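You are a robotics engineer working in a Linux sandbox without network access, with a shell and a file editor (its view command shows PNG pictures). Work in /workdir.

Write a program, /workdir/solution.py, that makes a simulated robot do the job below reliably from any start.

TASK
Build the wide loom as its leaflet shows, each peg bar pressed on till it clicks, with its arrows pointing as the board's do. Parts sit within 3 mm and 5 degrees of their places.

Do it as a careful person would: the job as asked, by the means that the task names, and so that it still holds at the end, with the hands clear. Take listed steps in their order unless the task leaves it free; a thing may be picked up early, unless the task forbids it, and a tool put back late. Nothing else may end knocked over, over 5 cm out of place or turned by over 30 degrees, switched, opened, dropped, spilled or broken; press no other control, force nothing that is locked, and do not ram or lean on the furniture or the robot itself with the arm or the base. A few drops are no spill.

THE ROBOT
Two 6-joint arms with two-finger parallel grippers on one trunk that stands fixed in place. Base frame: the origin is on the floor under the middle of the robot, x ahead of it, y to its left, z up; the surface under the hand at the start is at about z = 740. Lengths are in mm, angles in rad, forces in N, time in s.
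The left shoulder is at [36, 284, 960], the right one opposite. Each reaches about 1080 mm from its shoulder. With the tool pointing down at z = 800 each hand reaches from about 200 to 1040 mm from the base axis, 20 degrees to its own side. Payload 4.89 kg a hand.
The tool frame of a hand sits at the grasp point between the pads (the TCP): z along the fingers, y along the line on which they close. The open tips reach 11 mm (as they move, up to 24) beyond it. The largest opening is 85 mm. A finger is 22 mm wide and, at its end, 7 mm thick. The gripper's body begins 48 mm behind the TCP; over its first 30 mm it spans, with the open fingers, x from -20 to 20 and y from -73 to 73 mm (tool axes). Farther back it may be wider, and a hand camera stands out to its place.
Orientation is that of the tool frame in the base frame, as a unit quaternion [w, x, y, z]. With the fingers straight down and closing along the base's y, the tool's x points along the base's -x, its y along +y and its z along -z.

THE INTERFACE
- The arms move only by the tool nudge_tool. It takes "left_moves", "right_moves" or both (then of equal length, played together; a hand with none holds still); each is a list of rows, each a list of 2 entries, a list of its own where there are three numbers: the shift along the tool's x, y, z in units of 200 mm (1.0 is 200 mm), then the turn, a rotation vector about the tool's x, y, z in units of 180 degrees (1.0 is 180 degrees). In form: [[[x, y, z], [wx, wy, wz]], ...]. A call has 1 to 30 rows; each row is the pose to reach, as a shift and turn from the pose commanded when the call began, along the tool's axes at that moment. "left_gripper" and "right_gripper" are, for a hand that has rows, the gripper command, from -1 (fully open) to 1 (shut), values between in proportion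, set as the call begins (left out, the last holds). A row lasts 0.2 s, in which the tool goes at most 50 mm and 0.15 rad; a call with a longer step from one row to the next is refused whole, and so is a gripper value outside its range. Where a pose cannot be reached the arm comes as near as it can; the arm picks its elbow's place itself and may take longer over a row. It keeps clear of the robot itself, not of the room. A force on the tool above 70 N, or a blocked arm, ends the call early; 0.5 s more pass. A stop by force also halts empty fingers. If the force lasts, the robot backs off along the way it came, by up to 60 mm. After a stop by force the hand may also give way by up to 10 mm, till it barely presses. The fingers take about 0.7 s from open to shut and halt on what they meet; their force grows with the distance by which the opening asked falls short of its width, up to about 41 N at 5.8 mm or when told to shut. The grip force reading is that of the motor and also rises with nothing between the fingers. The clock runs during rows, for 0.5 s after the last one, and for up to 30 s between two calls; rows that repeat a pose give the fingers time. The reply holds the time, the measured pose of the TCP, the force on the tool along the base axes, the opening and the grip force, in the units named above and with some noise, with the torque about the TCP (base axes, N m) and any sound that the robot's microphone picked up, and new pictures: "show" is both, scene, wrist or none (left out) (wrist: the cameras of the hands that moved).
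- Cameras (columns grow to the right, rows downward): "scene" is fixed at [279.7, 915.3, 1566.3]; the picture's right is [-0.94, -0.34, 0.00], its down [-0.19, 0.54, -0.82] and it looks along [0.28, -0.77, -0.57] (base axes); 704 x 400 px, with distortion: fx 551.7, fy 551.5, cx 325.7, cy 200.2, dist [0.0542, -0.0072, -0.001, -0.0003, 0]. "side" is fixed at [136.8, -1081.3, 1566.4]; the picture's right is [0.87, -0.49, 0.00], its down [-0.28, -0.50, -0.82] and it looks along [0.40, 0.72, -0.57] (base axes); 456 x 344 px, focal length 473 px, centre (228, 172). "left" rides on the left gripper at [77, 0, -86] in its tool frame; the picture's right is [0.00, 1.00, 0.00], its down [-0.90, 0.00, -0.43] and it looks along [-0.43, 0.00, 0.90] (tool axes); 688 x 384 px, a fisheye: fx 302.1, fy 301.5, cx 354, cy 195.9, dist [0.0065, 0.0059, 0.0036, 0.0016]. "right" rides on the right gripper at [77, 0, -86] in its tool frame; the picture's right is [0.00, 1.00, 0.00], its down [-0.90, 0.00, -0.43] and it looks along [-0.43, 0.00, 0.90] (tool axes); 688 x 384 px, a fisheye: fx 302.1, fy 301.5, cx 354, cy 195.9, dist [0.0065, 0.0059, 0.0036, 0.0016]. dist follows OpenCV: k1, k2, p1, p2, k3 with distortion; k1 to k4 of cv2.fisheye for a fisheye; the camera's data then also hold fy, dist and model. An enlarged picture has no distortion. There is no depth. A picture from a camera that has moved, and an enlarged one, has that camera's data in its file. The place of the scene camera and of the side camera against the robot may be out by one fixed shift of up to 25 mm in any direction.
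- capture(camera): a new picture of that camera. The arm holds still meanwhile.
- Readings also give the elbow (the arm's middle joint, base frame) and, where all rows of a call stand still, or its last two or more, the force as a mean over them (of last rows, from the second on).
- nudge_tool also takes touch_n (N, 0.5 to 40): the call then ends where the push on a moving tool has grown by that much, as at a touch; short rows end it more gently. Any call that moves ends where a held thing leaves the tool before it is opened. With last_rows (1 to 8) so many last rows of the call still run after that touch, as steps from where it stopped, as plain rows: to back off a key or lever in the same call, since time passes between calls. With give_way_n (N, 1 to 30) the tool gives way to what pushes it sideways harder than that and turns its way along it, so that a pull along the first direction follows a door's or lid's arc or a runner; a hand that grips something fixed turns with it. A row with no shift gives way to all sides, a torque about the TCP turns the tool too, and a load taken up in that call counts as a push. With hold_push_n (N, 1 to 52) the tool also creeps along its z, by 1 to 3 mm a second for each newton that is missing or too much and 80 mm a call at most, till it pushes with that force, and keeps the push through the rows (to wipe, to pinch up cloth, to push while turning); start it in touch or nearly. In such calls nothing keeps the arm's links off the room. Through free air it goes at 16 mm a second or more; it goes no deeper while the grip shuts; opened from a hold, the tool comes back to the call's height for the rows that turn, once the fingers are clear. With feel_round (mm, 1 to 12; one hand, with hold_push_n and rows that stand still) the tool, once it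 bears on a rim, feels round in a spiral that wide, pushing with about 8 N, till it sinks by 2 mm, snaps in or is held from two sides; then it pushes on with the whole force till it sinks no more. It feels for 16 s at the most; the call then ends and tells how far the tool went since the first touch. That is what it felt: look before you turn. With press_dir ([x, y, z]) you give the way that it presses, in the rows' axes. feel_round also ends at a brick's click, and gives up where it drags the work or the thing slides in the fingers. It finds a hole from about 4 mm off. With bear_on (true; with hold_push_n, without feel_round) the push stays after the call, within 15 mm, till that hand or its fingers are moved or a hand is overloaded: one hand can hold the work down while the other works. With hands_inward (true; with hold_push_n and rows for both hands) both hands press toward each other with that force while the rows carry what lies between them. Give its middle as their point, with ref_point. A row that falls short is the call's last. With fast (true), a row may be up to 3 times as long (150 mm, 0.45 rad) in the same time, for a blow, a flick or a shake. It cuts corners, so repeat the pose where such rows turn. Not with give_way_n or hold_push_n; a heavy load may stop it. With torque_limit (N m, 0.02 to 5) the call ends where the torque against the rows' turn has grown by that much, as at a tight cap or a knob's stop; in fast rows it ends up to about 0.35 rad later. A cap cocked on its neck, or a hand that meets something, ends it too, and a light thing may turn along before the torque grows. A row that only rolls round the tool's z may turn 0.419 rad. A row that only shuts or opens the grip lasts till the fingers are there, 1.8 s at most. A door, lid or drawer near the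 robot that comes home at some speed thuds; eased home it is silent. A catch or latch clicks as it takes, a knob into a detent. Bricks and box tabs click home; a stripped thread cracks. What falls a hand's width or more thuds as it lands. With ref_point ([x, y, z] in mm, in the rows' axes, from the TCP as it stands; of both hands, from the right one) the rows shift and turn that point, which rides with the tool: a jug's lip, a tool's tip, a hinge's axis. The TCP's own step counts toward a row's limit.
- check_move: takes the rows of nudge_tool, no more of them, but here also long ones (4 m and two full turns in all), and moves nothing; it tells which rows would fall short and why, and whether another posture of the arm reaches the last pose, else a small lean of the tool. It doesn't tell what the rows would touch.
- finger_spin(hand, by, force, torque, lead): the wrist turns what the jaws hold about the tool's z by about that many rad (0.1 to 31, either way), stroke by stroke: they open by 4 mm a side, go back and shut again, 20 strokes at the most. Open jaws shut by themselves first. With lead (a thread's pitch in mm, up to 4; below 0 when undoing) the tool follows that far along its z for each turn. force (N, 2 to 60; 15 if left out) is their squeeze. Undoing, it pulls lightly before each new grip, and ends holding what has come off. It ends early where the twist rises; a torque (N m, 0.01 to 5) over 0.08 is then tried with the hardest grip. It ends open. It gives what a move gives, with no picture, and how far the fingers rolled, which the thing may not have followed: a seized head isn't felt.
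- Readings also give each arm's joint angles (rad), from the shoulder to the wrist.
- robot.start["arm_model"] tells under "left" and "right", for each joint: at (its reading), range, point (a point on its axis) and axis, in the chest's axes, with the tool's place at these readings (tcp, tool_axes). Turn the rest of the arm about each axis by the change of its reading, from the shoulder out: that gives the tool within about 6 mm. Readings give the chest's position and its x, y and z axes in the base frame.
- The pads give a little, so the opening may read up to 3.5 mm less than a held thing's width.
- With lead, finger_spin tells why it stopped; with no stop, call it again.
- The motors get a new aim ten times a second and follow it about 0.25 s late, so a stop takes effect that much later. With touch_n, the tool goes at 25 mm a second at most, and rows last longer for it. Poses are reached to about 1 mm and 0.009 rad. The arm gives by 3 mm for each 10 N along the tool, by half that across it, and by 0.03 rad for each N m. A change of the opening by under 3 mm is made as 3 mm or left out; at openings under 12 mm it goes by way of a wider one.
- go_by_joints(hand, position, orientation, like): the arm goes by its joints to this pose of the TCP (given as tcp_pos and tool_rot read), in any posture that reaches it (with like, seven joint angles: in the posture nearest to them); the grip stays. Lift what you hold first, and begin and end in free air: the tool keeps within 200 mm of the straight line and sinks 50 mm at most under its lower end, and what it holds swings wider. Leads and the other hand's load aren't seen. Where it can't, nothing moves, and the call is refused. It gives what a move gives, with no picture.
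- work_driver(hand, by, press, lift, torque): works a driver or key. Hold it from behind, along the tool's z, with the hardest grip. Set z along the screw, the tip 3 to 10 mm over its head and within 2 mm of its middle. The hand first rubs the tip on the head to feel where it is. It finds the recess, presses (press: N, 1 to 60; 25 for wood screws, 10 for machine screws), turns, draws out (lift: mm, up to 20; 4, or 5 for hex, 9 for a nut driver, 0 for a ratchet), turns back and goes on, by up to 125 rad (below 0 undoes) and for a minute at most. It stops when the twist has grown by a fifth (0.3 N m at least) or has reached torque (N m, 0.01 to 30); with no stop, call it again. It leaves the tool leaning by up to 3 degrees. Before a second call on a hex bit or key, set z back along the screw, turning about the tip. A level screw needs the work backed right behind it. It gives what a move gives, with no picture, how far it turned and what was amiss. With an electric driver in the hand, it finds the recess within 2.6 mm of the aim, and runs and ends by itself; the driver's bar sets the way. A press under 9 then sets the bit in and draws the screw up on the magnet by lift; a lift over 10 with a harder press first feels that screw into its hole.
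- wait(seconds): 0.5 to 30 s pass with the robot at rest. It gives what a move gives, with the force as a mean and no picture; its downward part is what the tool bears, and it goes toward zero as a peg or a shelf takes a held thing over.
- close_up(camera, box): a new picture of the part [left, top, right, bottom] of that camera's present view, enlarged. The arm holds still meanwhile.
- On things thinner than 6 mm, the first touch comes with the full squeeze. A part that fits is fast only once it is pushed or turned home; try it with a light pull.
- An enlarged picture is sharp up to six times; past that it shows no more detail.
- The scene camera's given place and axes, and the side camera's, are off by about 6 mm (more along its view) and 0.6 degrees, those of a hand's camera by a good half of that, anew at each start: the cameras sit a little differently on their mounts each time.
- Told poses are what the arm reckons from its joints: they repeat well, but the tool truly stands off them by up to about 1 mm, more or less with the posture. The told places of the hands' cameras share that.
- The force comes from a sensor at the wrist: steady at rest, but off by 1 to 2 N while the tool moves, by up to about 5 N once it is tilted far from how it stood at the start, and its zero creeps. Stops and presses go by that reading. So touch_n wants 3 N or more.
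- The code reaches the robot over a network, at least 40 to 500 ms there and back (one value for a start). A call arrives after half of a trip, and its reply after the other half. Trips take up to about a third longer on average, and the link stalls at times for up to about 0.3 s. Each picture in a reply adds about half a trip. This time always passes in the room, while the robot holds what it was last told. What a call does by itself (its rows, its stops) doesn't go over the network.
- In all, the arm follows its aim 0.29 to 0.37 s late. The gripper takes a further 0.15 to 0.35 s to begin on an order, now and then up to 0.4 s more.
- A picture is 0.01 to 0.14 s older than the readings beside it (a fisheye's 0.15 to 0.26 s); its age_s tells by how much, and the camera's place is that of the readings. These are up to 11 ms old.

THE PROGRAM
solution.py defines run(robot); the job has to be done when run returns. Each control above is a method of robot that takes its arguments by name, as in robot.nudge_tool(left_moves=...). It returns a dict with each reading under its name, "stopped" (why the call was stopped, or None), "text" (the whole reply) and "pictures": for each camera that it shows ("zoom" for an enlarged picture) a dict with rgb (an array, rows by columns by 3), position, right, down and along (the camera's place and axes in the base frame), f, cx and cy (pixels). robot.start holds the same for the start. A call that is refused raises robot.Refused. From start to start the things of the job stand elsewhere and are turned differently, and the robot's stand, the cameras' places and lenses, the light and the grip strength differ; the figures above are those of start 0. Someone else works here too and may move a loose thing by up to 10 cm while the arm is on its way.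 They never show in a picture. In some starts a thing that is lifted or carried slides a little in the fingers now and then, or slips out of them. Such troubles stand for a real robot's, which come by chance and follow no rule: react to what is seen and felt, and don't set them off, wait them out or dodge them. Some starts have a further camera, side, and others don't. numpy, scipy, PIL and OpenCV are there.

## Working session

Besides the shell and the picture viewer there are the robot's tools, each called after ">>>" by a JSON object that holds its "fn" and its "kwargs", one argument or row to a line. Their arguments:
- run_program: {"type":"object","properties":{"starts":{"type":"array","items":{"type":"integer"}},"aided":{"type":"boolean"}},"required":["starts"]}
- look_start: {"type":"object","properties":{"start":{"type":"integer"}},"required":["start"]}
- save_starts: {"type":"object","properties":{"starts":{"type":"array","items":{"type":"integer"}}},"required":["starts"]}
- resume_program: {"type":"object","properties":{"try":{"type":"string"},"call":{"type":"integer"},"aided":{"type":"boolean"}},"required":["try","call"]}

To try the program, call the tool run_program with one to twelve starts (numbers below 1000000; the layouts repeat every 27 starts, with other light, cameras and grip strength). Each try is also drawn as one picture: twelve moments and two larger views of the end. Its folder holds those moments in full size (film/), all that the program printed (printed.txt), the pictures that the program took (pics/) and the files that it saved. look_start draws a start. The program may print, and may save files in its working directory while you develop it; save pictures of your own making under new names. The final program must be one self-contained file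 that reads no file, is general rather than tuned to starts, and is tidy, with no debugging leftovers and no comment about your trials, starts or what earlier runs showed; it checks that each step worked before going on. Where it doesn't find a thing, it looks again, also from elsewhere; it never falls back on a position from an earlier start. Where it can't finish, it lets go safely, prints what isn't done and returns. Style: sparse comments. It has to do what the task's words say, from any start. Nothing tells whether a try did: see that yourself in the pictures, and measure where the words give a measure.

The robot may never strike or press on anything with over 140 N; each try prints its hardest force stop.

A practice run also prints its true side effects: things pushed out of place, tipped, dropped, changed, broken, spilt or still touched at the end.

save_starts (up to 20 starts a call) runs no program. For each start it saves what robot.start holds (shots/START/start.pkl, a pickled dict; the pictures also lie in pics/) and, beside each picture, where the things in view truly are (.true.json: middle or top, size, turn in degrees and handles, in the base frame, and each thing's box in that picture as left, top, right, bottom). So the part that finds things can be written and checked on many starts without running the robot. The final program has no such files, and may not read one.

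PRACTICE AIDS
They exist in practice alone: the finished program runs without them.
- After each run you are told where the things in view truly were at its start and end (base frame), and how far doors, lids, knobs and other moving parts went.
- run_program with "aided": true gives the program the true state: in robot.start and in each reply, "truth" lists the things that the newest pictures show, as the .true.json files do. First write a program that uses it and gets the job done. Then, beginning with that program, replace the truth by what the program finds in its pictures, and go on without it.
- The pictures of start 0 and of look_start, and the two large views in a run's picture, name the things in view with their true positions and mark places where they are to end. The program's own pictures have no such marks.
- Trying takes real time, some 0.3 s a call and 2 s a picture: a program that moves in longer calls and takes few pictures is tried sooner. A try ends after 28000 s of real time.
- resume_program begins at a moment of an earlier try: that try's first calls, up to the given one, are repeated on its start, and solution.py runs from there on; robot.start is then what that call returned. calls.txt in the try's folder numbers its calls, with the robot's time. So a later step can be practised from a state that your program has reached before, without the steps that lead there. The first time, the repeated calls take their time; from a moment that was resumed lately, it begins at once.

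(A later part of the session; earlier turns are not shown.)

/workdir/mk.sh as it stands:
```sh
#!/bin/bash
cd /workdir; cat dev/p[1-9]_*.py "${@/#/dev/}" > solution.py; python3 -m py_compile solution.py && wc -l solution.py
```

```bash
cd /workdir; cat dev/p5_plan.py dev/p6_plan.py
```

```text
# ---------------------------------------------------------------- room to move

class Surroundings:
    """Where the table is bare, and how far any point is from the leaflets, the wall and other things on the tables."""
    STEP = 5.0
    ORIGIN = np.array([150.0, -750.0, TABLE_Z])
    CLUTTER_HEIGHT, LEAFLET_HEIGHT, LEAFLET_DEPTH = 58.0, 275.0, 190.0

    def __init__(self, overheads, parts):
        self.points = self.ORIGIN + self.STEP * np.stack(np.meshgrid(range(240), range(300), [0], indexing='ij'), -1)[:, :, 0]
        table, loom, other = np.zeros((3, 240, 300), bool)
        for overhead in overheads:
            grey = overhead.seen & (overhead.saturation < 0.06) & (overhead.darkness < 0.3)
            grey &= overhead.light < 1.25 * np.median(overhead.light[grey])
            state = np.where(cv2.medianBlur(grey.astype(np.uint8), 5), 1, 3).astype(np.uint8)
            state[cv2.dilate(overhead.mask([part.corners for part in parts]), disc(13)) > 0] = 2
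            state = overhead.sample(overhead.project(self.points), state * overhead.seen)
            table, loom, other = table | (state == 1), loom | (state == 2), other | (state == 3)
        taken = ndimage.binary_opening(~table & ~loom, np.ones((3, 3)))
        x = self.points[:, :, 0]
        sheets = ndimage.binary_opening(other & ~table, np.ones((6, 18))) & (x > 760)
        feet = np.where(sheets.any(0), x[sheets.argmax(0), 0], np.inf)
        feet = ndimage.minimum_filter1d(feet, 5) - self.STEP
        slope = np.clip((x - feet) * self.LEAFLET_HEIGHT / self.LEAFLET_DEPTH, 0, self.LEAFLET_HEIGHT)
        height = np.where(x >= feet, slope, taken * self.CLUTTER_HEIGHT)
        height[x > feet[110:190].min() + self.LEAFLET_DEPTH] = np.inf
        patches = ndimage.label(height == 0)[0]
        self.bare = patches == 1 + np.bincount(patches.ravel())[1:].argmax()
        filled = height[:, :, None] > np.arange(70) * self.STEP
        self.distances = ndimage.distance_transform_edt(~filled, self.STEP).astype(np.float32) - self.STEP / 2

    def cells(self, points):
        return ((points - self.ORIGIN) / self.STEP).T

    def clearance(self, balls):
        return (ndimage.map_coordinates(self.distances, self.cells(balls[:, :3]), order=1, mode='nearest') - balls[:, 3]).min()

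    def hides(self, part):
        """Whether a part has been taken for something fixed."""
        return not ndimage.map_coordinates(self.bare, self.cells(part.spine)[:2], order=0).all()


class Room:
    """The surroundings together with the loom's parts as they lie now."""

    def __init__(self, surroundings, parts):
        self.surroundings, self.parts = surroundings, parts
        self.inverses = np.array([inverse(part.pose @ shift(*middle)) for part in parts for middle, _ in part.shape.boxes])
        self.halves = np.array([half for part in parts for _, half in part.shape.boxes])

    def clearance(self, balls):
        """The least distance of the balls from anything; below zero also where one of them meets the table."""
        if (balls[:, 2] - 1.1 * balls[:, 3]).min() < TABLE_Z + 0.3:
            return -1.0
        low = balls[balls[:, 2] - balls[:, 3] < SAFE_Z + 20]
        local = low[:, :3] @ self.inverses[:, :3, :3].transpose(0, 2, 1) + self.inverses[:, None, :3, 3]
        outside = np.linalg.norm(np.maximum(np.abs(local) - self.halves[:, None], 0), axis=2)
        return (outside - low[:, 3]).min(initial=self.surroundings.clearance(balls))

    def free_radii(self):
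        """For each cell of the table, how far the bare table reaches round it."""
        bare = self.surroundings.bare.astype(np.uint8)
        for part in self.parts:
            cv2.fillConvexPoly(bare, cv2.convexHull(np.round(self.surroundings.cells(part.corners)[1::-1].T).astype(np.int32)), 0)
        return cv2.distanceTransform(bare, cv2.DIST_L2, 5) * self.surroundings.STEP


# ---------------------------------------------------------------- grasps

# The tool's pose in the part's frame; rolls are those at which the part can be put down again from this grasp.
# The fingers come down a sidestep farther out along the part's z, and put it down this far (drop) above the table.
Grasp = collections.namedtuple('Grasp', 'pose opening width cost rolls use sidestep drop', defaults=[0, 0])
FIT, STAND_UP, FETCH = range(3)


def peg_grasps(bar):
    """The fingers close along the bar on the caps of four pegs. This leaves them room in the loom, and lets the hand
    lean round the bar, to take it lying and put it down standing. One finger stays outside the row, so they can't jam in it."""
    def both_ends(angle, aside, side, cost, rolls, use):
        depth = 3.0 - 1.3 * abs(np.sin(np.radians(angle)))
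        hand = turn_x(angle) @ shift(0, aside, tip_reach(73) - depth) @ turn_z(side) @ DOWN
        return [Grasp(shift(x - 0.45, 0, 25.2) @ hand, 73, 67.3, cost, rolls, use) for x in (-10, 10)]

    grasps = []
    if bar.upright:
        for lean, side in itertools.product((0, -14, 14, -28, 28), (-90, 90)):
            grasps += both_ends(lean, 0, side, 0.8 * abs(lean), [0], FIT if abs(lean) < 20 else FETCH)
    elif bar.on_side:
        up = np.sign(bar.roll)
        for lean, side in itertools.product((47, 38, 30, 20, 0, -15, -30), (-90, 90)):
            angle, aside = up * (lean - 90), up * 0.13 * lean
            most = 64 if side == 90 * up else 38  # the hand can't lean far toward its camera
            rolls = [up * roll for roll in (0, 6, 12) if 90 - lean - roll <= most]
            if rolls:
                grasps += both_ends(angle, aside, side, abs(rolls[0]) + 0.3 * abs(lean - 32), rolls, STAND_UP)
            grasps += both_ends(angle, aside, side, 0.5 * abs(lean), [90 * up], FETCH)
    return grasps


def stud_grasps(rail):
    """A rail on its side is stood up by its second and fourth stud, with the fingers' edges against its top."""
    if not rail.on_side:
        return []
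    up = np.sign(rail.roll)
    pose = shift(z=RAIL_THICK + 10.5) @ turn_x(-90 * up) @ shift(z=tip_reach(54) - 6) @ turn_z(90 * up) @ DOWN
    return [Grasp(pose, 60, 53.5, 0, [28 * up, 34 * up], STAND_UP, 3)]


def cross_grasps(part):
    """The fingers close across the part. The hand may pitch along it and, a little, roll round it."""
    across = unit(np.cross(UP, part.pose[:3, 0]))
    axes = frame(np.column_stack([part.pose[:3, 0], across, np.cross(part.pose[:3, 0], across)]), part.middle)
    local = apply(inverse(axes), np.vstack(part.solids))
    low, high = local.min(0), local.max(0)
    base = inverse(part.pose) @ axes @ shift(0, (low[1] + high[1]) / 2, low[2])
    width, rail, grasps = high[1] - low[1], part.kind == 'rail', []
    on_back = abs(part.roll) > 120  # such a part is let go so that it tips over
    rolls, drop = [part.roll - 28 * np.sign(part.roll) * on_back], 13 * on_back
    for place, pitch, roll in itertools.product(PEGS, (0, -15, 15, -30, 30, -45, 45), (0, -8, 8, -15, 15)):
        tilt, opening = np.radians(abs(pitch)), width + (9 if roll else 11)
        corner_to_peg = (min(6.5 / np.tan(max(tilt, 0.01)), 22) - 6.5 * np.tan(tilt)) / 2
        along = place * (1.25 if rail else 1) + np.sign(pitch) * (corner_to_peg - 11 * np.cos(tilt))
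        height = 1.8 + 11 * np.sin(tilt) + (opening / 2 + 7) * np.sin(np.radians(abs(roll))) * np.cos(tilt)
        cost = 0.5 * abs(pitch) + 2.2 * abs(roll) + 0.25 * abs(place)
        use = FIT if rail and part.upright and not roll and cost < 14 else FETCH
        for flip in (0, 180):
            pose = base @ shift(along, 0, height) @ turn_y(pitch) @ turn_x(roll) @ shift(z=tip_reach(width)) @ turn_z(flip) @ DOWN
            grasps.append(Grasp(pose, opening, width, cost, rolls, use, 0, drop))
            if not pitch and not roll:
                grasps.append(Grasp(pose @ shift(z=-4), width + 6, width, cost + 20, rolls, FETCH, 0, drop))
    return grasps


def grasps_for(part, use):
    grasps = stud_grasps(part) if part.kind == 'rail' else peg_grasps(part)
    if use == FETCH or part.kind == 'rail':
        grasps += cross_grasps(part)
    return [grasp for grasp in grasps if grasp.use == use or (use == FETCH and grasp.use == FIT)]


# ---------------------------------------------------------------- choosing the next step

Plan = collections.namedtuple('Plan', 'cost arm part grasp')
Goal = collections.namedtuple('Goal', 'cost pose slot')  # where a held part is to go; no slot means on the table
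Viewpoint = collections.namedtuple('Viewpoint', 'cost arm pose')
NOWHERE = Goal(np.inf, None, None)


def cheapest(choices, count=None):
    return sorted((choice for choice in choices if choice.cost < np.inf), key=lambda choice: choice.cost)[:count]


class Planner:
    """What is known about the table, and what is best done next."""

    def __init__(self, arms):
        self.arms = arms
        self.surroundings = self.board = None
        self.loose = []
        self.fitted = []  # entries of LEAFLET
        self.mishaps = []  # tool poses at which something went wrong

    @property
    def empty_slots(self):
        return [slot for slot in LEAFLET if slot not in self.fitted]

    @property
    def open_slots(self):
        """The places that the leaflet's present step has still to fill."""
        return [slot for slot in self.empty_slots if slot.kind == self.empty_slots[0].kind]

    @property
    def loom(self):
        return [] if self.board is None else [Part('board', self.board)] + [slot.moved(self.board) for slot in self.fitted]

    def on_board(self, part):
        return (np.abs(apply(inverse(self.board), part.spine)[:, :2] - SHAPES['board'].middle[:2]) < (123, 80)).all(1).any()

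    def room(self, without=None):
        return Room(self.surroundings, self.loom + [part for part in self.loose if part is not without])

    def effort(self, arm, pose, opening, room):
        strain = arm.strain(pose)
        clearance = room.clearance(arm.balls(pose, opening)) if strain < np.inf else 0
        if clearance < 0.1:
            return np.inf
        return strain + 60 / (clearance + 1) + 300 * (clearance < 1) + self.misgiving(pose)

    def misgiving(self, pose):
        return 25 * sum(close(pose, mishap, 15, 12) for mishap in self.mishaps)

    def holds(self, part, use, room):
        return [Plan(grasp.cost + self.effort(arm, part.pose @ grasp.pose, grasp.opening, room), arm, part, grasp)
                for grasp in grasps_for(part, use) for arm in self.arms]

    def seat(self, plan, room):
        """The best place on the loom for a part in this grasp."""
        goals = [NOWHERE]
        for slot in self.open_slots:
            blocked = any(spacing(slot.moved(self.board), part) < 25 for part in self.loose if part is not plan.part and self.on_board(part))
            if slot.kind == plan.part.kind and not blocked:
                for pose in [slot.pose] + [slot.pose @ turn_z(180)] * (slot.kind == 'rail'):
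                    goals.append(Goal(self.effort(plan.arm, self.board @ pose @ plan.grasp.pose, plan.grasp.opening, room), pose, slot))
        return min(goals, key=lambda goal: goal.cost)

    def spot(self, plan, room):
        """The best place on the table for a part in this grasp, with an eye to the grasp that follows."""
        _, arm, part, grasp = plan
        radii, points = room.free_radii(), self.surroundings.points
        way = np.linalg.norm(points - part.middle, axis=2) + 2 * np.linalg.norm(points - (600, 130 * arm.side, TABLE_Z), axis=2)
        costs = np.where(radii > 24, 0.02 * way + 0.3 * np.maximum(95 - radii, 0), np.inf)
        goals = []
        while len(goals) < 300 and costs.min() < np.inf:
            cell = np.unravel_index(costs.argmin(), costs.shape)
            for yaw, roll in itertools.product(range(0, 360, 30), grasp.rolls):
                rest = resting(part.kind, points[cell], yaw, roll, TABLE_Z + grasp.drop)
                free = ndimage.map_coordinates(radii, self.surroundings.cells(rest.spine)[:2], order=1).min()
                if free > 24:
                    cost = self.effort(arm, rest.pose @ grasp.pose, grasp.opening, room) + 300 / free
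                    goals.append(Goal(cost + costs[cell] + 0.7 * abs(roll - 90 * round(roll / 90)), rest.pose, None))
            costs[np.linalg.norm(points - points[cell], axis=2) < 60] = np.inf
        return min([NOWHERE] + [self.with_sequel(part.kind, goal, room) for goal in cheapest(goals, 8)], key=lambda goal: goal.cost)

    def with_sequel(self, kind, goal, room):
        part = Part(kind, goal.pose)
        part = resting(kind, part.middle, heading(part.pose), 90 * round(part.roll / 90))
        sequel = min([100] + [plan.cost for plan in self.holds(part, FIT if part.upright else STAND_UP, room)])
        return goal._replace(cost=goal.cost + sequel)

    def next_plan(self):
        """What has fallen on the loom comes first, then the parts of the leaflet's present step."""
        fallen = [part for part in self.loose if self.on_board(part)]
        return self.plan_for(fallen) or self.plan_for([part for part in self.loose if part.kind == self.open_slots[0].kind])

    def plan_for(self, wanted):
        """Fit one of these parts, stand one up, fetch one to where that can be done, or clear the way to one."""
        in_the_way = [part for part in self.loose if part not in wanted and any(spacing(part, other) < 50 for other in wanted)]
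        best = Plan(np.inf, None, None, None)
        for parts, use, extra in ((wanted, FIT, 0), (wanted, STAND_UP, 40), (wanted, FETCH, 100), (in_the_way, FETCH, 170)):
            if best.cost < extra + 30:
                break
            rooms = {part: self.room(part) for part in parts}
            plans = cheapest((plan for part in parts for plan in self.holds(part, use, rooms[part])), 12)
            for plan in plans:
                if extra + plan.cost + 30 * (use != FIT) < best.cost:
                    goal = (self.seat if use == FIT else self.spot)(plan, rooms[plan.part])
                    best = min(best, plan._replace(cost=extra + plan.cost + goal.cost), key=lambda plan: plan.cost)
        return best if best.part else None

    def viewpoint(self, point, distance, arms, twists=(0, 45, -45, 90, -90)):
        """An arm and a pose from which its camera looks at a point of the table, or None."""
        choices = []
        for arm, lean, twist in itertools.product(arms, (0, 12, 24, 36), twists):
            bearing = np.degrees(np.arctan2(point[1] - arm.base[1], point[0] - arm.base[0]))
            pose = shift(*point[:2], TABLE_Z) @ turn_z(bearing) @ turn_y(-lean) @ turn_z(twist) @ shift(z=distance) @ DOWN
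            pose = arm.raised(pose @ shift(0.3 * distance - 35))
            if arm.posture(pose)[0] > 10 and self.surroundings.clearance(arm.balls(pose, arm.gap, arm.load)) > 12:
                cost = arm.strain(shift(z=-75) @ pose) + lean + 0.1 * abs(twist - twists[0]) + self.misgiving(pose)
                choices.append(Viewpoint(cost, arm, pose))
        return next(iter(cheapest(choices)), None)
```

```bash
cd /workdir; cat dev/p7_do.py; cat dev/dbg.py dev/drop.py
```

```text
# ---------------------------------------------------------------- doing the job

SURVEY_VIEWS = ((500, 0), (770, -8))  # x, lean
CALIBRATION_VIEWS = ((0, 230, -40, 0), (-90, 160, -20, 55), (0, 120, 45, 0), (90, 160, -20, -55), (140, 150, -50, 0))  # twist, z, x, y
SEARCH_POINTS = [np.array([x, y]) for x in (450, 650, 850, 990) for y in (-400, -200, 0, 200, 400)]
IN_FINGERS = (3, 0.6, 2, 0.015, 0.08, 0.02)
AIMS = ((0, 0), (0, 0), (0.9, 0), (-0.9, 0), (0, 0.9), (0, -0.9))  # offsets from a part's place, for one attempt each
PRESSES = (14, 22, 31, 40)


class Job(Planner):
    def __init__(self, robot):
        readings = dict(robot.start)
        super().__init__([Arm(robot, name, readings) for name in ('left', 'right')])
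        self.robot, self.arm = robot, self.arms[1]
        self.grasp = self.taken = None  # how the part in the hand is held, and how it lay
        self.aim = None  # the tool pose that is being worked toward
        self.overheads, self.ever_seen = [], []
        self.fresh = []  # parts seen since the hand last touched anything
        self.board_lost = False
        self.lookouts, self.searches, self.dead_ends = [], 0, 0
        self.doubts = []

    # moving

    def travel(self, goal):
        """Takes the hand over the things on the table, and round the leaflets, to a pose above the goal."""
        arm, self.aim = self.arm, goal
        start, end = arm.raised(arm.pose), arm.raised(goal)
        back = [shift(min(600 - pose[0, 3], 0)) @ pose for pose in (start, end)]

        def margin(pose):
            reach = arm.posture(pose)[0]
            return min(reach, self.surroundings.clearance(arm.balls(pose, arm.gap, arm.load)), 12) if self.surroundings else reach

        for stops in ([start, end], [start, back[0], end], [start, back[1], end], [start, *back, end]):
            path = [arm.raised(pose) for a, b in zip(stops, stops[1:]) for pose in arm.between(a, b)]
            if min(map(margin, path)) > min(margin(start), margin(end)) - 0.5:
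                break
        arm.move(start, *path)

    def lower(self, goal):
        if self.arm.feel(goal, 7, 4) and self.arm.pose[2, 3] > goal[2, 3] + 1.5:
            raise Trouble('something is in the way')

    def park(self):
        self.travel(shift(450, 500 * self.arm.side, 1050) @ DOWN)

    def use(self, arm):
        if arm is not self.arm:
            self.park()
            self.arm = arm

    # looking

    def survey(self):
        views = []
        for arm in self.arms:
            self.use(arm)
            for x, lean in SURVEY_VIEWS:
                self.travel(shift(x, 230 * arm.side, 1050) @ turn_y(lean) @ DOWN)
                views.append((arm, arm.view()))
            arm.white = table_white(views[-2][1])
            for _, view in views[-2:]:
                view.rgb /= arm.white
        self.overheads = [Overhead(view) for _, view in views]
        self.board = find_board(self.overheads)
        self.remap()
        for arm in self.arms[::-1]:
            self.calibrate(arm)
        for arm, view in views:
            view.set_mount(arm.mount)
        self.overheads = [Overhead(view) for _, view in views]
        for overhead in self.overheads:
            self.note_parts(overhead)
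        self.remap()
        self.fresh = []
        self.lookouts = [(point, False) for point in SEARCH_POINTS]

    def remap(self):
        self.ever_seen += self.loose + self.loom
        self.surroundings = Surroundings(self.overheads, self.ever_seen)

    def uncover(self, overheads):
        if any(self.surroundings.hides(part) for part in self.loose if part not in self.ever_seen):
            self.overheads += overheads
            self.remap()

    def calibrate(self, arm):
        for _ in range(3):
            if self.board is None or self.board_lost:
                self.search_board()
            self.use(arm)
            views = []
            for twist, z, x, y in CALIBRATION_VIEWS:
                pose = shift(*self.board[:2, 3] + (x, y * arm.side), TABLE_Z + z) @ turn_z(-arm.side * twist) @ DOWN
                if arm.posture(pose)[0] > 10 and self.surroundings.clearance(arm.balls(pose, arm.gap)) > 15:
                    self.travel(pose)
                    views.append(arm.view())
            mount, board, agreement = calibrate(views, self.board)
            if agreement > 0.8:
                arm.mount, self.board = mount, board
                return
            self.board_lost = True
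        raise Stuck('the cameras could not be calibrated on the board')

    def look_at(self, point, distance=130, twists=(0, 45, -45, 90, -90), arm=None):
        """Takes a picture of that place from above, and notes what it shows."""
        free = [self.arm] if self.arm.load else [arm] if arm else self.arms
        choice = self.viewpoint(point, distance, free, twists)
        if not choice:
            return None
        self.use(choice.arm)
        self.travel(choice.pose)
        if not self.arm.load and self.arm.gap < 60:
            self.arm.grip(73)
        view = self.arm.view()
        if self.arm.load:
            view.hidden |= cv2.dilate(view.mask([self.arm.held.corners]), disc(25))
        overhead = Overhead(view)
        self.note_board(overhead)
        if not self.board_lost:
            self.note_parts(overhead)
            self.uncover([overhead])
        return overhead

    def note_board(self, overhead):
        if self.board is not None and not self.board_lost:
            pose, agreement, count = fit_loom(overhead.view, self.board, self.fitted, (4, 2))
            if count < 70 or (agreement > 0.5 and close(pose, self.board, 5, 2)):
                return
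        board = find_board([overhead], self.fitted)
        self.board_lost = board is None
        if not self.board_lost:
            self.board = board

    def note_parts(self, overhead):
        for part in [part for part in self.loose if is_gone(overhead, part)]:
            self.forget(part)
        for part in find_parts(overhead, sorted({slot.kind for slot in self.empty_slots})):
            same = [old for old in self.loose if overlap(old, part)]
            if not self.on_board(part) and all(part.mark > old.mark * (1 if old in self.fresh else 0.5) for old in same):
                self.loose = [old for old in self.loose if old not in same] + [part]
                self.fresh.append(part)

    def forget(self, part):
        self.loose.remove(part)
        self.start_search(part.middle[:2])

    def start_search(self, near):
        """Lookouts are places to look at, and whether to study them from several sides."""
        sweep = sorted(SEARCH_POINTS, key=lambda point: np.linalg.norm(point - near))
        around = [near + step for step in ((-120, 0), (0, 120), (0, -120), (120, 0))]
        self.lookouts = [(near, True)] + [(point, False) for point in sweep[:6]] + [(point, True) for point in around]
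        self.lookouts += [(point, False) for point in sweep[6:]] + [(self.board[:2, 3], True)]

    def search(self):
        """One more look for the parts that aren't accounted for."""
        point, closely = self.lookouts.pop(0)
        self.searches += 1
        if closely:
            self.study(point)
        else:
            self.look_at(point, 190, np.roll((0, 60, -60), self.searches))

    def study(self, point, may_follow=True):
        """Looks at a place from three sides, to find what has fallen there whichever way it lies."""
        missing, known = self.missing, list(self.loose)
        choice = self.viewpoint(point, 160, self.arms)
        if not choice:
            return
        overheads = [self.look_at(point, 160, (twist, 0.6 * twist, twist + 30), choice.arm) for twist in (100, 0, -100)]
        overheads = list(filter(None, overheads))
        if len(overheads) < 2 or self.board_lost:
            return
        for part in [part for part in self.loose if part.kind in missing and not any(overlap(part, old) for old in known)]:
            if fit_anyhow(overheads, part, (2, 1.2), ON_TABLE)[0].mark < 0.65:
                self.loose.remove(part)
        for kind in self.missing:
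            part = locate(overheads, kind, point, self.loose + self.loom)
            if part and may_follow and np.linalg.norm(part.middle[:2] - point) > 80:
                return self.study(part.middle[:2], False)
            if part:
                part.mark = 4.0
                self.loose.append(part)
                self.fresh.append(part)
        self.uncover(overheads)

    def search_board(self):
        self.board_lost = True
        near = (650, 0) if self.board is None else self.board[:2, 3]
        for point in [near] + sorted(SEARCH_POINTS, key=lambda point: np.linalg.norm(point - near)):
            self.look_at(point, 230)
            if not self.board_lost:
                return self.remap()
        raise Stuck('the board was not found')

    @property
    def missing(self):
        held = [self.arm.load] if self.arm.load else []
        return collections.Counter(slot.kind for slot in self.empty_slots) - collections.Counter(part.kind for part in self.loose + held)

    # handling

    @property
    def holding(self):
        return Plan(0, self.arm, self.arm.held, self.grasp._replace(pose=inverse(self.arm.load.pose)))

    def pick(self, plan):
        _, arm, part, grasp = plan
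        self.use(arm)
        self.fresh = []
        self.travel(part.pose @ grasp.pose)
        arm.grip(grasp.opening)
        self.lower(shift(z=32) @ self.aim)
        view = arm.view(part.corners, 25)
        screens = [other.corners for other in self.loose if other is not part and spacing(part, other) < 60]
        seen, agreement = refit(view, part, (4, 2.5, 1.5, 1), screens)
        if agreement < (0.4 if self.on_board(part) else 0.6) or wrong_way(view, seen):
            self.forget(part)
            raise Trouble('a part does not lie as it was seen')
        replan = abs(seen.roll - part.roll) > 5
        part.pose = seen.pose
        if replan:
            return self.fresh.append(part)
        part.mark, approach = 0, part.pose @ shift(z=grasp.sidestep) @ grasp.pose
        arm.settle(shift(z=30) @ approach, [(0, 0, 0)], 0.7)
        self.lower(approach)
        if grasp.sidestep:
            arm.feel(part.pose @ grasp.pose, 5)
        load = part.moved(inverse(arm.pose))
        arm.grip(0)
        if not grasp.width - (3 if part.upright or part.on_side else 11) < arm.gap < grasp.width + 3:
            arm.grip(grasp.opening)
            raise Trouble('the fingers did not get hold of a part')
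        self.loose.remove(part)
        arm.load, arm.load_gap, self.grasp, self.taken = load, arm.gap, grasp, part
        arm.move(shift(z=12) @ arm.pose, step=6)

    def deliver(self):
        """Takes the held part to its place on the loom or, if it can't go there as it is held, to a spot on the table."""
        goal = self.seat(self.holding, self.room()) if self.grasp.use == FIT else NOWHERE
        if goal is NOWHERE:
            self.put_down(self.free_spot())
        else:
            self.install(goal)

    def free_spot(self):
        """The held part as it is to be put down; at worst, that is where it was taken from."""
        goal = self.spot(self.holding, self.room())
        return self.taken if goal is NOWHERE else Part(self.arm.load.kind, goal.pose)

    def put_down(self, part):
        goal = part.pose @ inverse(self.arm.load.pose)
        self.travel(goal)
        self.lower(shift(z=15) @ goal)
        self.arm.feel(shift(z=-5) @ goal, 5)
        self.loose.append(resting(part.kind, part.middle, heading(part.pose), 90 * round(part.roll / 90)))
        self.release()

    def release(self):
        self.arm.grip(self.grasp.opening)
        self.arm.move(self.arm.pose @ shift(z=-18), step=7)

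    def regrasp(self, reason):
        self.grasp = self.grasp._replace(use=FETCH)
        raise Trouble(reason)

    def sight(self, reaches):
        """Measures the held part and the loom in one picture."""
        arm = self.arm
        view = arm.view()
        pose, agreement, _ = fit(view, arm.held, reaches, IN_FINGERS, arm.pose[:3, :3])
        if agreement < 0.6 or wrong_way(view, Part(arm.load.kind, pose)):
            self.regrasp('a part does not sit in the fingers as it should')
        arm.load.pose = inverse(arm.pose) @ pose
        skew = np.degrees(rotvec(arm.load.pose @ self.grasp.pose))
        if np.hypot(skew[0], skew[2]) > 2.8 or abs(skew[1]) > 10:
            self.aim = None
            self.regrasp('a part has slid in the fingers')
        pose, agreement, _ = fit_loom(view, self.board, self.fitted, reaches, [arm.held.corners])
        if agreement < 0.55:
            self.board_lost = True
            raise Trouble('the board is not where it was')
        self.board = pose

    def install(self, goal):
        arm, rail = self.arm, goal.slot.kind == 'rail'

        def above(height):
            return shift(z=height) @ self.board @ goal.pose @ inverse(arm.load.pose)

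        arm.heard = ''
        self.travel(above(0))
        self.sight((6, 4, 2, 1.2))
        arm.move(arm.raised(above(0)))
        self.lower(above(14))
        for offset in AIMS:
            self.sight((3, 2, 1, 1))
            aside = shift(*self.board[:3, :2] @ offset)
            arm.settle(aside @ above(13 if rail else 11), apply(arm.load.pose, [(-50, 0, 0), (50, 0, 0)]), 0.7)
            arm.feel(aside @ above(-5), 7, 1.0)
            if arm.pose[2, 3] - above(0)[2, 3] < (2.5 if rail else 3.4):
                break
            arm.move(above(14), step=7)
        else:
            self.regrasp('a part does not go into its place')
        self.start_search(arm.pose[:2, 3])
        self.release()
        if rail:
            self.check_rail(goal.slot)
        else:
            self.press(goal.slot)
        print('Fitted part %d of %d (%s)' % (len(self.fitted), len(LEAFLET), goal.slot.kind))

    def check_rail(self, slot):
        rail = slot.moved(self.board)
        pose, agreement, _ = fit(self.arm.view(), rail, (3, 2, 1))
        if agreement < 0.6 or not close(pose, rail.pose, 3, 2):
            raise Trouble('a rail does not lie on its pins')
        self.fitted.append(slot)

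    def press(self, slot):
        """Presses on a bar's pegs with the shut fingers, harder each time, till it clicks."""
        arm = self.arm
        top = self.board @ slot.pose @ shift(-0.5, 0, BAR_HEIGHT + tip_reach(0))
        top = min((top @ turn_z(side) @ DOWN for side in (-90, 90)), key=lambda pose: apart(pose, arm.pose)[1])
        if 'snap' not in arm.heard:
            arm.move(shift(z=20) @ top)
            arm.grip(0)
            touched = arm.feel(shift(z=-8) @ top, 7, 2.0)
            if 'snap' not in arm.heard and not (touched and -2 < arm.pose[2, 3] - top[2, 3] < 4):
                raise Trouble('a bar does not sit on its studs')
        self.fitted.append(slot)
        for force in PRESSES:
            if 'snap' not in arm.heard:
                arm.feel(shift(z=-6 - 0.45 * force) @ top, force)
        for peg in (0, -20, 20):
            if 'snap' not in arm.heard:
                arm.move(shift(z=10) @ arm.pose, top @ shift(0, peg, -10))
                arm.feel(top @ shift(0, peg, 10), 10)
                arm.send([arm.pose] * 12, hold_push_n=52)
                arm.move(shift(z=25) @ arm.pose, step=10)
        if 'snap' not in arm.heard:
            self.doubts.append('a %s bar did not click' % slot.kind)
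        arm.move(shift(z=25) @ top, step=10)

    # the whole job

    def inspect(self):
        """Checks in a picture that every part is in its place."""
        if self.board_lost:
            self.search_board()
        overhead = self.look_at(self.board[:2, 3], 170)
        if not overhead or self.board_lost:
            raise Trouble('the finished loom was not seen')
        self.board = fit_loom(overhead.view, self.board, self.fitted, (4, 2, 1))[0]
        parts = self.loom[1:]
        for part in parts:
            screens = [bar.corners for bar in parts if bar.kind != 'rail' and bar is not part]
            pose, agreement, _ = fit(overhead.view, part, (3, 2, 1), screens=screens)
            if agreement < 0.4 or not close(pose, part.pose, 3, 5):
                self.doubts.append('a %s part is not seen to be in its place' % part.kind)

    def step(self):
        if self.board_lost:
            self.search_board()
        elif self.arm.load:
            self.deliver()
        elif self.missing and self.lookouts:
            self.search()
        else:
            self.take_next()

    def take_next(self):
        plan = self.next_plan()
        if not plan:
            return self.look_afresh()
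        if plan.part in self.fresh:
            return self.pick(plan)
        self.look_at(plan.part.middle[:2], arm=plan.arm)
        if plan.part not in self.loose or self.board_lost:
            return
        if plan.part.mark:
            self.fresh.append(plan.part)
        else:
            self.forget(plan.part)

    def look_afresh(self):
        """Forgets the parts that are wanted but can't be got at, so that they are searched for anew."""
        kind = self.open_slots[0].kind
        self.dead_ends += 1
        if self.dead_ends > 3:
            raise Stuck('no further %s part can be found and got hold of' % kind)
        self.start_search(self.board[:2, 3])
        for part in [part for part in self.loose if part.kind == kind]:
            self.overheads += filter(None, [self.look_at(part.middle[:2], 160)])
        for part in [part for part in self.loose if part.kind == kind]:
            self.forget(part)
        self.remap()

    def withdraw(self):
        if self.arm.load:
            self.put_down(self.free_spot())
        self.park()

    def recover(self):
        arm, self.fresh = self.arm, []
        if arm.load and arm.gap < arm.load_gap - 5:
            arm.load = None
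            self.start_search(arm.pose[:2, 3])
        elif self.aim is not None:
            self.mishaps.append(self.aim)

    def persist(self, action, attempts=4):
        """Tries an action till it goes through without trouble."""
        for _ in range(attempts):
            try:
                return action()
            except (Trouble, self.robot.Refused) as trouble:
                print('Trying again:', trouble)
                self.recover()
        raise Stuck('a step failed again and again')

    def build(self):
        self.persist(self.survey)
        for _ in range(300):
            if not self.empty_slots:
                return self.persist(self.inspect)
            self.persist(self.step, 12)
        raise Stuck('too many attempts')


def run(robot):
    job = Job(robot)
    for stage in (job.build, lambda: job.persist(job.withdraw)):
        try:
            stage()
        except Stuck as reason:
            job.doubts.append(str(reason))
    for kind, count in collections.Counter(slot.kind for slot in job.empty_slots).items():
        job.doubts.append('%s parts not fitted: %d' % (kind, count))
    print('Not done: ' + '; '.join(job.doubts) if job.doubts else 'The loom is built.')


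# ---- dev only
import traceback, pickle, time
_log=open('log.txt','w'); _S={'job':None,'pic':0,'n':0}
_print=print
def print(*a): L('PRINT',*a)
def L(*a):
    j=_S['job']; _print('%6.1f #%d'%(j.arm.readings['clock'] if j else 0,_S['n']),*a,file=_log,flush=True)
def P(p): return '(%.1f %.1f %.1f | %.1f %.1f %.1f)'%(*p[:3,3],*np.degrees(rotvec(p)))
def Q(p): return '%s@%.0f,%.0f y%.0f r%.0f m%.2f'%(p.kind,*p.middle[:2],heading(p.pose),p.roll,p.mark)
def T(p): 
    return '[%.0f %.0f %.0f lean %.0f]'%(*p[:3,3],np.degrees(np.arccos(np.clip(-p[2,2],-1,1))))
_fit=fit_together
def fit_together(ss,*a,**k):
    r=_fit(ss,*a,**k)
    if _S.get('fitlog'): L('   fit',ss[0].part.kind,P(inverse(ss[0].part.pose)@r[0]),'%.2f'%r[1],r[2])
    return r
_locate=locate
def locate(*a):
    t=time.time(); r=_locate(*a); L('LOCATE',a[1],r and '%s z%.0f pitch %.0f'%(Q(r),r.middle[2]-740,np.degrees(np.arcsin(r.pose[2,0]))),'%.1fs'%(time.time()-t)); return r
def wrap(cls,name,before=None,after=None,fitlog=False):
    f=getattr(cls,name)
    def g(self,*a,**k):
        if before: L(before(self,*a,**k))
        old=_S.get('fitlog'); _S['fitlog']=fitlog or (old and cls is Arm)
        try: r=f(self,*a,**k)
        except Exception as e:
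            if not getattr(e,'seen',0): L('!!',name,type(e).__name__,str(e)[:300]); e.seen=1
            raise
        finally: _S['fitlog']=old
        if after:
            m=after(self,r,*a,**k)
            if m: L(m)
        return r
    setattr(cls,name,g)
class Counting:
    def __init__(s,r): s.r=r; s.start=r.start; s.Refused=r.Refused
    def __getattr__(s,n):
        f=getattr(s.r,n)
        def g(**k):
            _S['n']+=1; r=f(**k)
            if r.get('truth'): _S['truth']=r['truth']
            if r.get('heard'): L('   heard',r['heard'])
            if r.get('stopped') and 'touch_n' not in k: L('   STOP',r['stopped'][:60],np.round(r[_S['job'].arm.name+'_tcp_pos']))
            return r
        return g
wrap(Job,'survey',after=lambda s,r:'survey board %s missing %s mounts %s'%(P(s.board),dict(s.missing),[P(a.mount) for a in s.arms]))
wrap(Job,'look_at',after=lambda s,r,p,*a,**k:'look %s %s %s loose %d miss %s'%(np.round(p),s.arm.name,T(s.arm.pose) if r else None,len(s.loose),dict(s.missing)))
wrap(Job,'forget',before=lambda s,p:'FORGET '+Q(p))
wrap(Job,'pick',before=lambda s,p:'PICK %s %s use %d cost %.0f %s'%(p.arm.name,Q(p.part),p.grasp.use,p.cost,T(p.part.pose@p.grasp.pose)),after=lambda s,r,p:'   gap %.1f/%.1f'%(s.arm.gap,p.grasp.width),fitlog=True)
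wrap(Job,'put_down',before=lambda s,r:'PUT %s %s'%(Q(r),T(r.pose@inverse(s.arm.load.pose))))
wrap(Job,'install',before=lambda s,g:'INSTALL %s %s'%(g.slot.kind,g.slot.pose[:2,3]))
wrap(Job,'sight',fitlog=True)
wrap(Job,'press',before=lambda s,slot:'   press')
wrap(Job,'check_rail',fitlog=True)
wrap(Job,'inspect',fitlog=True)
wrap(Job,'step')
import io,os
class Pk(pickle.Pickler):
    def persistent_id(s,o):
        if isinstance(o,Counting): return 'robot'
        if isinstance(o,(Surroundings,Overhead)):
            if not hasattr(o,'tag'):
                _S['tags']=_S.get('tags',0)+1; o.tag='big%d.pkl'%_S['tags']
                d=dict(o.__dict__)
                if 'view' in d: d.pop('view'); d.pop('colours'); d.pop('rgb')
                pickle.dump((type(o).__name__,d),open(o.tag,'wb'))
            return o.tag
        if isinstance(o,Shape): return ('shape',[k for k,v in SHAPES.items() if v is o][0])
        if isinstance(o,Part) and any(o is x for x in LEAFLET): return ('slot',LEAFLET.index(o))
        if isinstance(o,type) and o.__name__ in ('Part','Arm','Grasp'): return ('class',o.__name__)
        if isinstance(o,dict) and 'pictures' in o: return 'readings'
def load_state(folder,n,robot,readings):
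    class U(pickle.Unpickler):
        def persistent_load(s,k):
            if k=='robot': return robot
            if k=='readings': return readings
            if isinstance(k,str):
                c,d=pickle.load(open(folder+'/'+k,'rb')); o=globals()[c].__new__(globals()[c]); o.__dict__.update(d); del o.tag; return o
            return SHAPES[k[1]] if k[0]=='shape' else LEAFLET[k[1]] if k[0]=='slot' else globals()[k[1]]
    return U(open(folder+'/s%04d.pkl'%n,'rb')).load()
_step=Job.step
def step(self):
    Pk(open('s%04d.pkl'%_S['n'],'wb')).dump(self.__dict__); return _step(self)
Job.step=step
def resume(folder,n):
    def init(self,robot):
        self.__dict__.update(load_state(folder,n,robot,dict(robot.start,pictures={}))); _S['job']=self; _S['n']=n
    Job.__init__=init; Job.survey=lambda s:None
wrap(Arm,'feel',after=lambda s,r,g,f,*a,**k:'   feel %d -> %s %s'%(f,r,np.round(s.pose[:3,3]-g[:3,3],1)) if r or f!=7 else None)
_view=Arm.view
def view(self,*a,**k):
    v=_view(self,*a,**k); _S['pic']+=1
    pickle.dump(dict({k:x for k,x in v.__dict__.items() if k not in('rgb','hidden')},jpg=cv2.imencode('.png',np.clip(v.rgb,0,255).astype(np.uint8))[1],truth=_S.get('truth'),tool=self.pose,gap=self.gap,load=(self.load.kind,self.load.pose) if self.load else None,board=_S['job'].board,fitted=[LEAFLET.index(x) for x in _S['job'].fitted],loose=[(p.kind,p.pose) for p in _S['job'].loose]),open('v%04d.pkl'%_S['n'],'wb'))
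    return v
Arm.view=view
_init=Job.__init__
def init(self,robot): _init(self,robot); _S['job']=self
Job.__init__=init
_run=run
def run(robot):
    try: _run(Counting(robot))
    except Exception: L(traceback.format_exc()); raise
    L('END fitted',len(_S['job'].fitted)); _print('fitted',len(_S['job'].fitted),_S['job'].doubts)
wrap(Arm,'settle',after=lambda s,r,g,pts,w:'   settle %s'%np.round((apply(s.pose,pts)-apply(g,pts)).ravel(),1))

# ---- dev only: lets go on the way on purpose, to exercise the recovery
_install=Job.install
def install(self,goal):
    if 'rng' not in _S:
        _S['rng']=np.random.default_rng(int(abs(self.robot.start['left_tcp_pos'][0]*100+self.robot.start['right_tcp_pos'][1]*10))+5); _S['next']=0
    r=_S['rng']
    if len(self.fitted)>=_S['next']:
        _S['next']=len(self.fitted)+1; arm=self.arm
        end=self.board@goal.pose@inverse(arm.load.pose); a,b=arm.raised(arm.pose),arm.raised(end)
        path=arm.between(a,b,10); on=[p for p in path if (np.abs(apply(inverse(self.board),p[:3,3])[:2])<(160,120)).all()] or path[-1:]
        self.travel(on[int(r.random()*len(on))]); L('DROP',len(self.fitted),arm.load.kind,np.round(apply(inverse(self.board),arm.held.middle)))
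        self.robot.nudge_tool(**{arm.name+'_moves':[[[0,0,0],[0,0,0]]],arm.name+'_gripper':-1})
        arm.send([arm.pose],**{arm.name+'_gripper':1}); arm.send([arm.pose]*3)
    _install(self,goal)
    if len(self.fitted)>=6: raise Stuck('test over')
Job.install=install
```

```bash
cd /workdir; ./mk.sh dbg.py; cat ev.sh; df -h /workdir | tail -1; du -sh /workdir; ls /workdir
```

```text
1693 solution.py
#!/bin/bash
# events of a batch
for d in runs/$1*; do echo "== $d $(grep -c PICK $d/log.txt) picks"; grep -E 'STOP|!!|FORGET' $d/log.txt | cut -c1-130 | sed 's/stopped in //; s/ Trouble//' | head -${2:-6}; done
/dev/vda        252G   14G   69G  17% /
12G	/workdir
__pycache__
dev
ev.sh
mk.sh
mont.py
pics
runs
shots
solution.py
start0
tr.py
```

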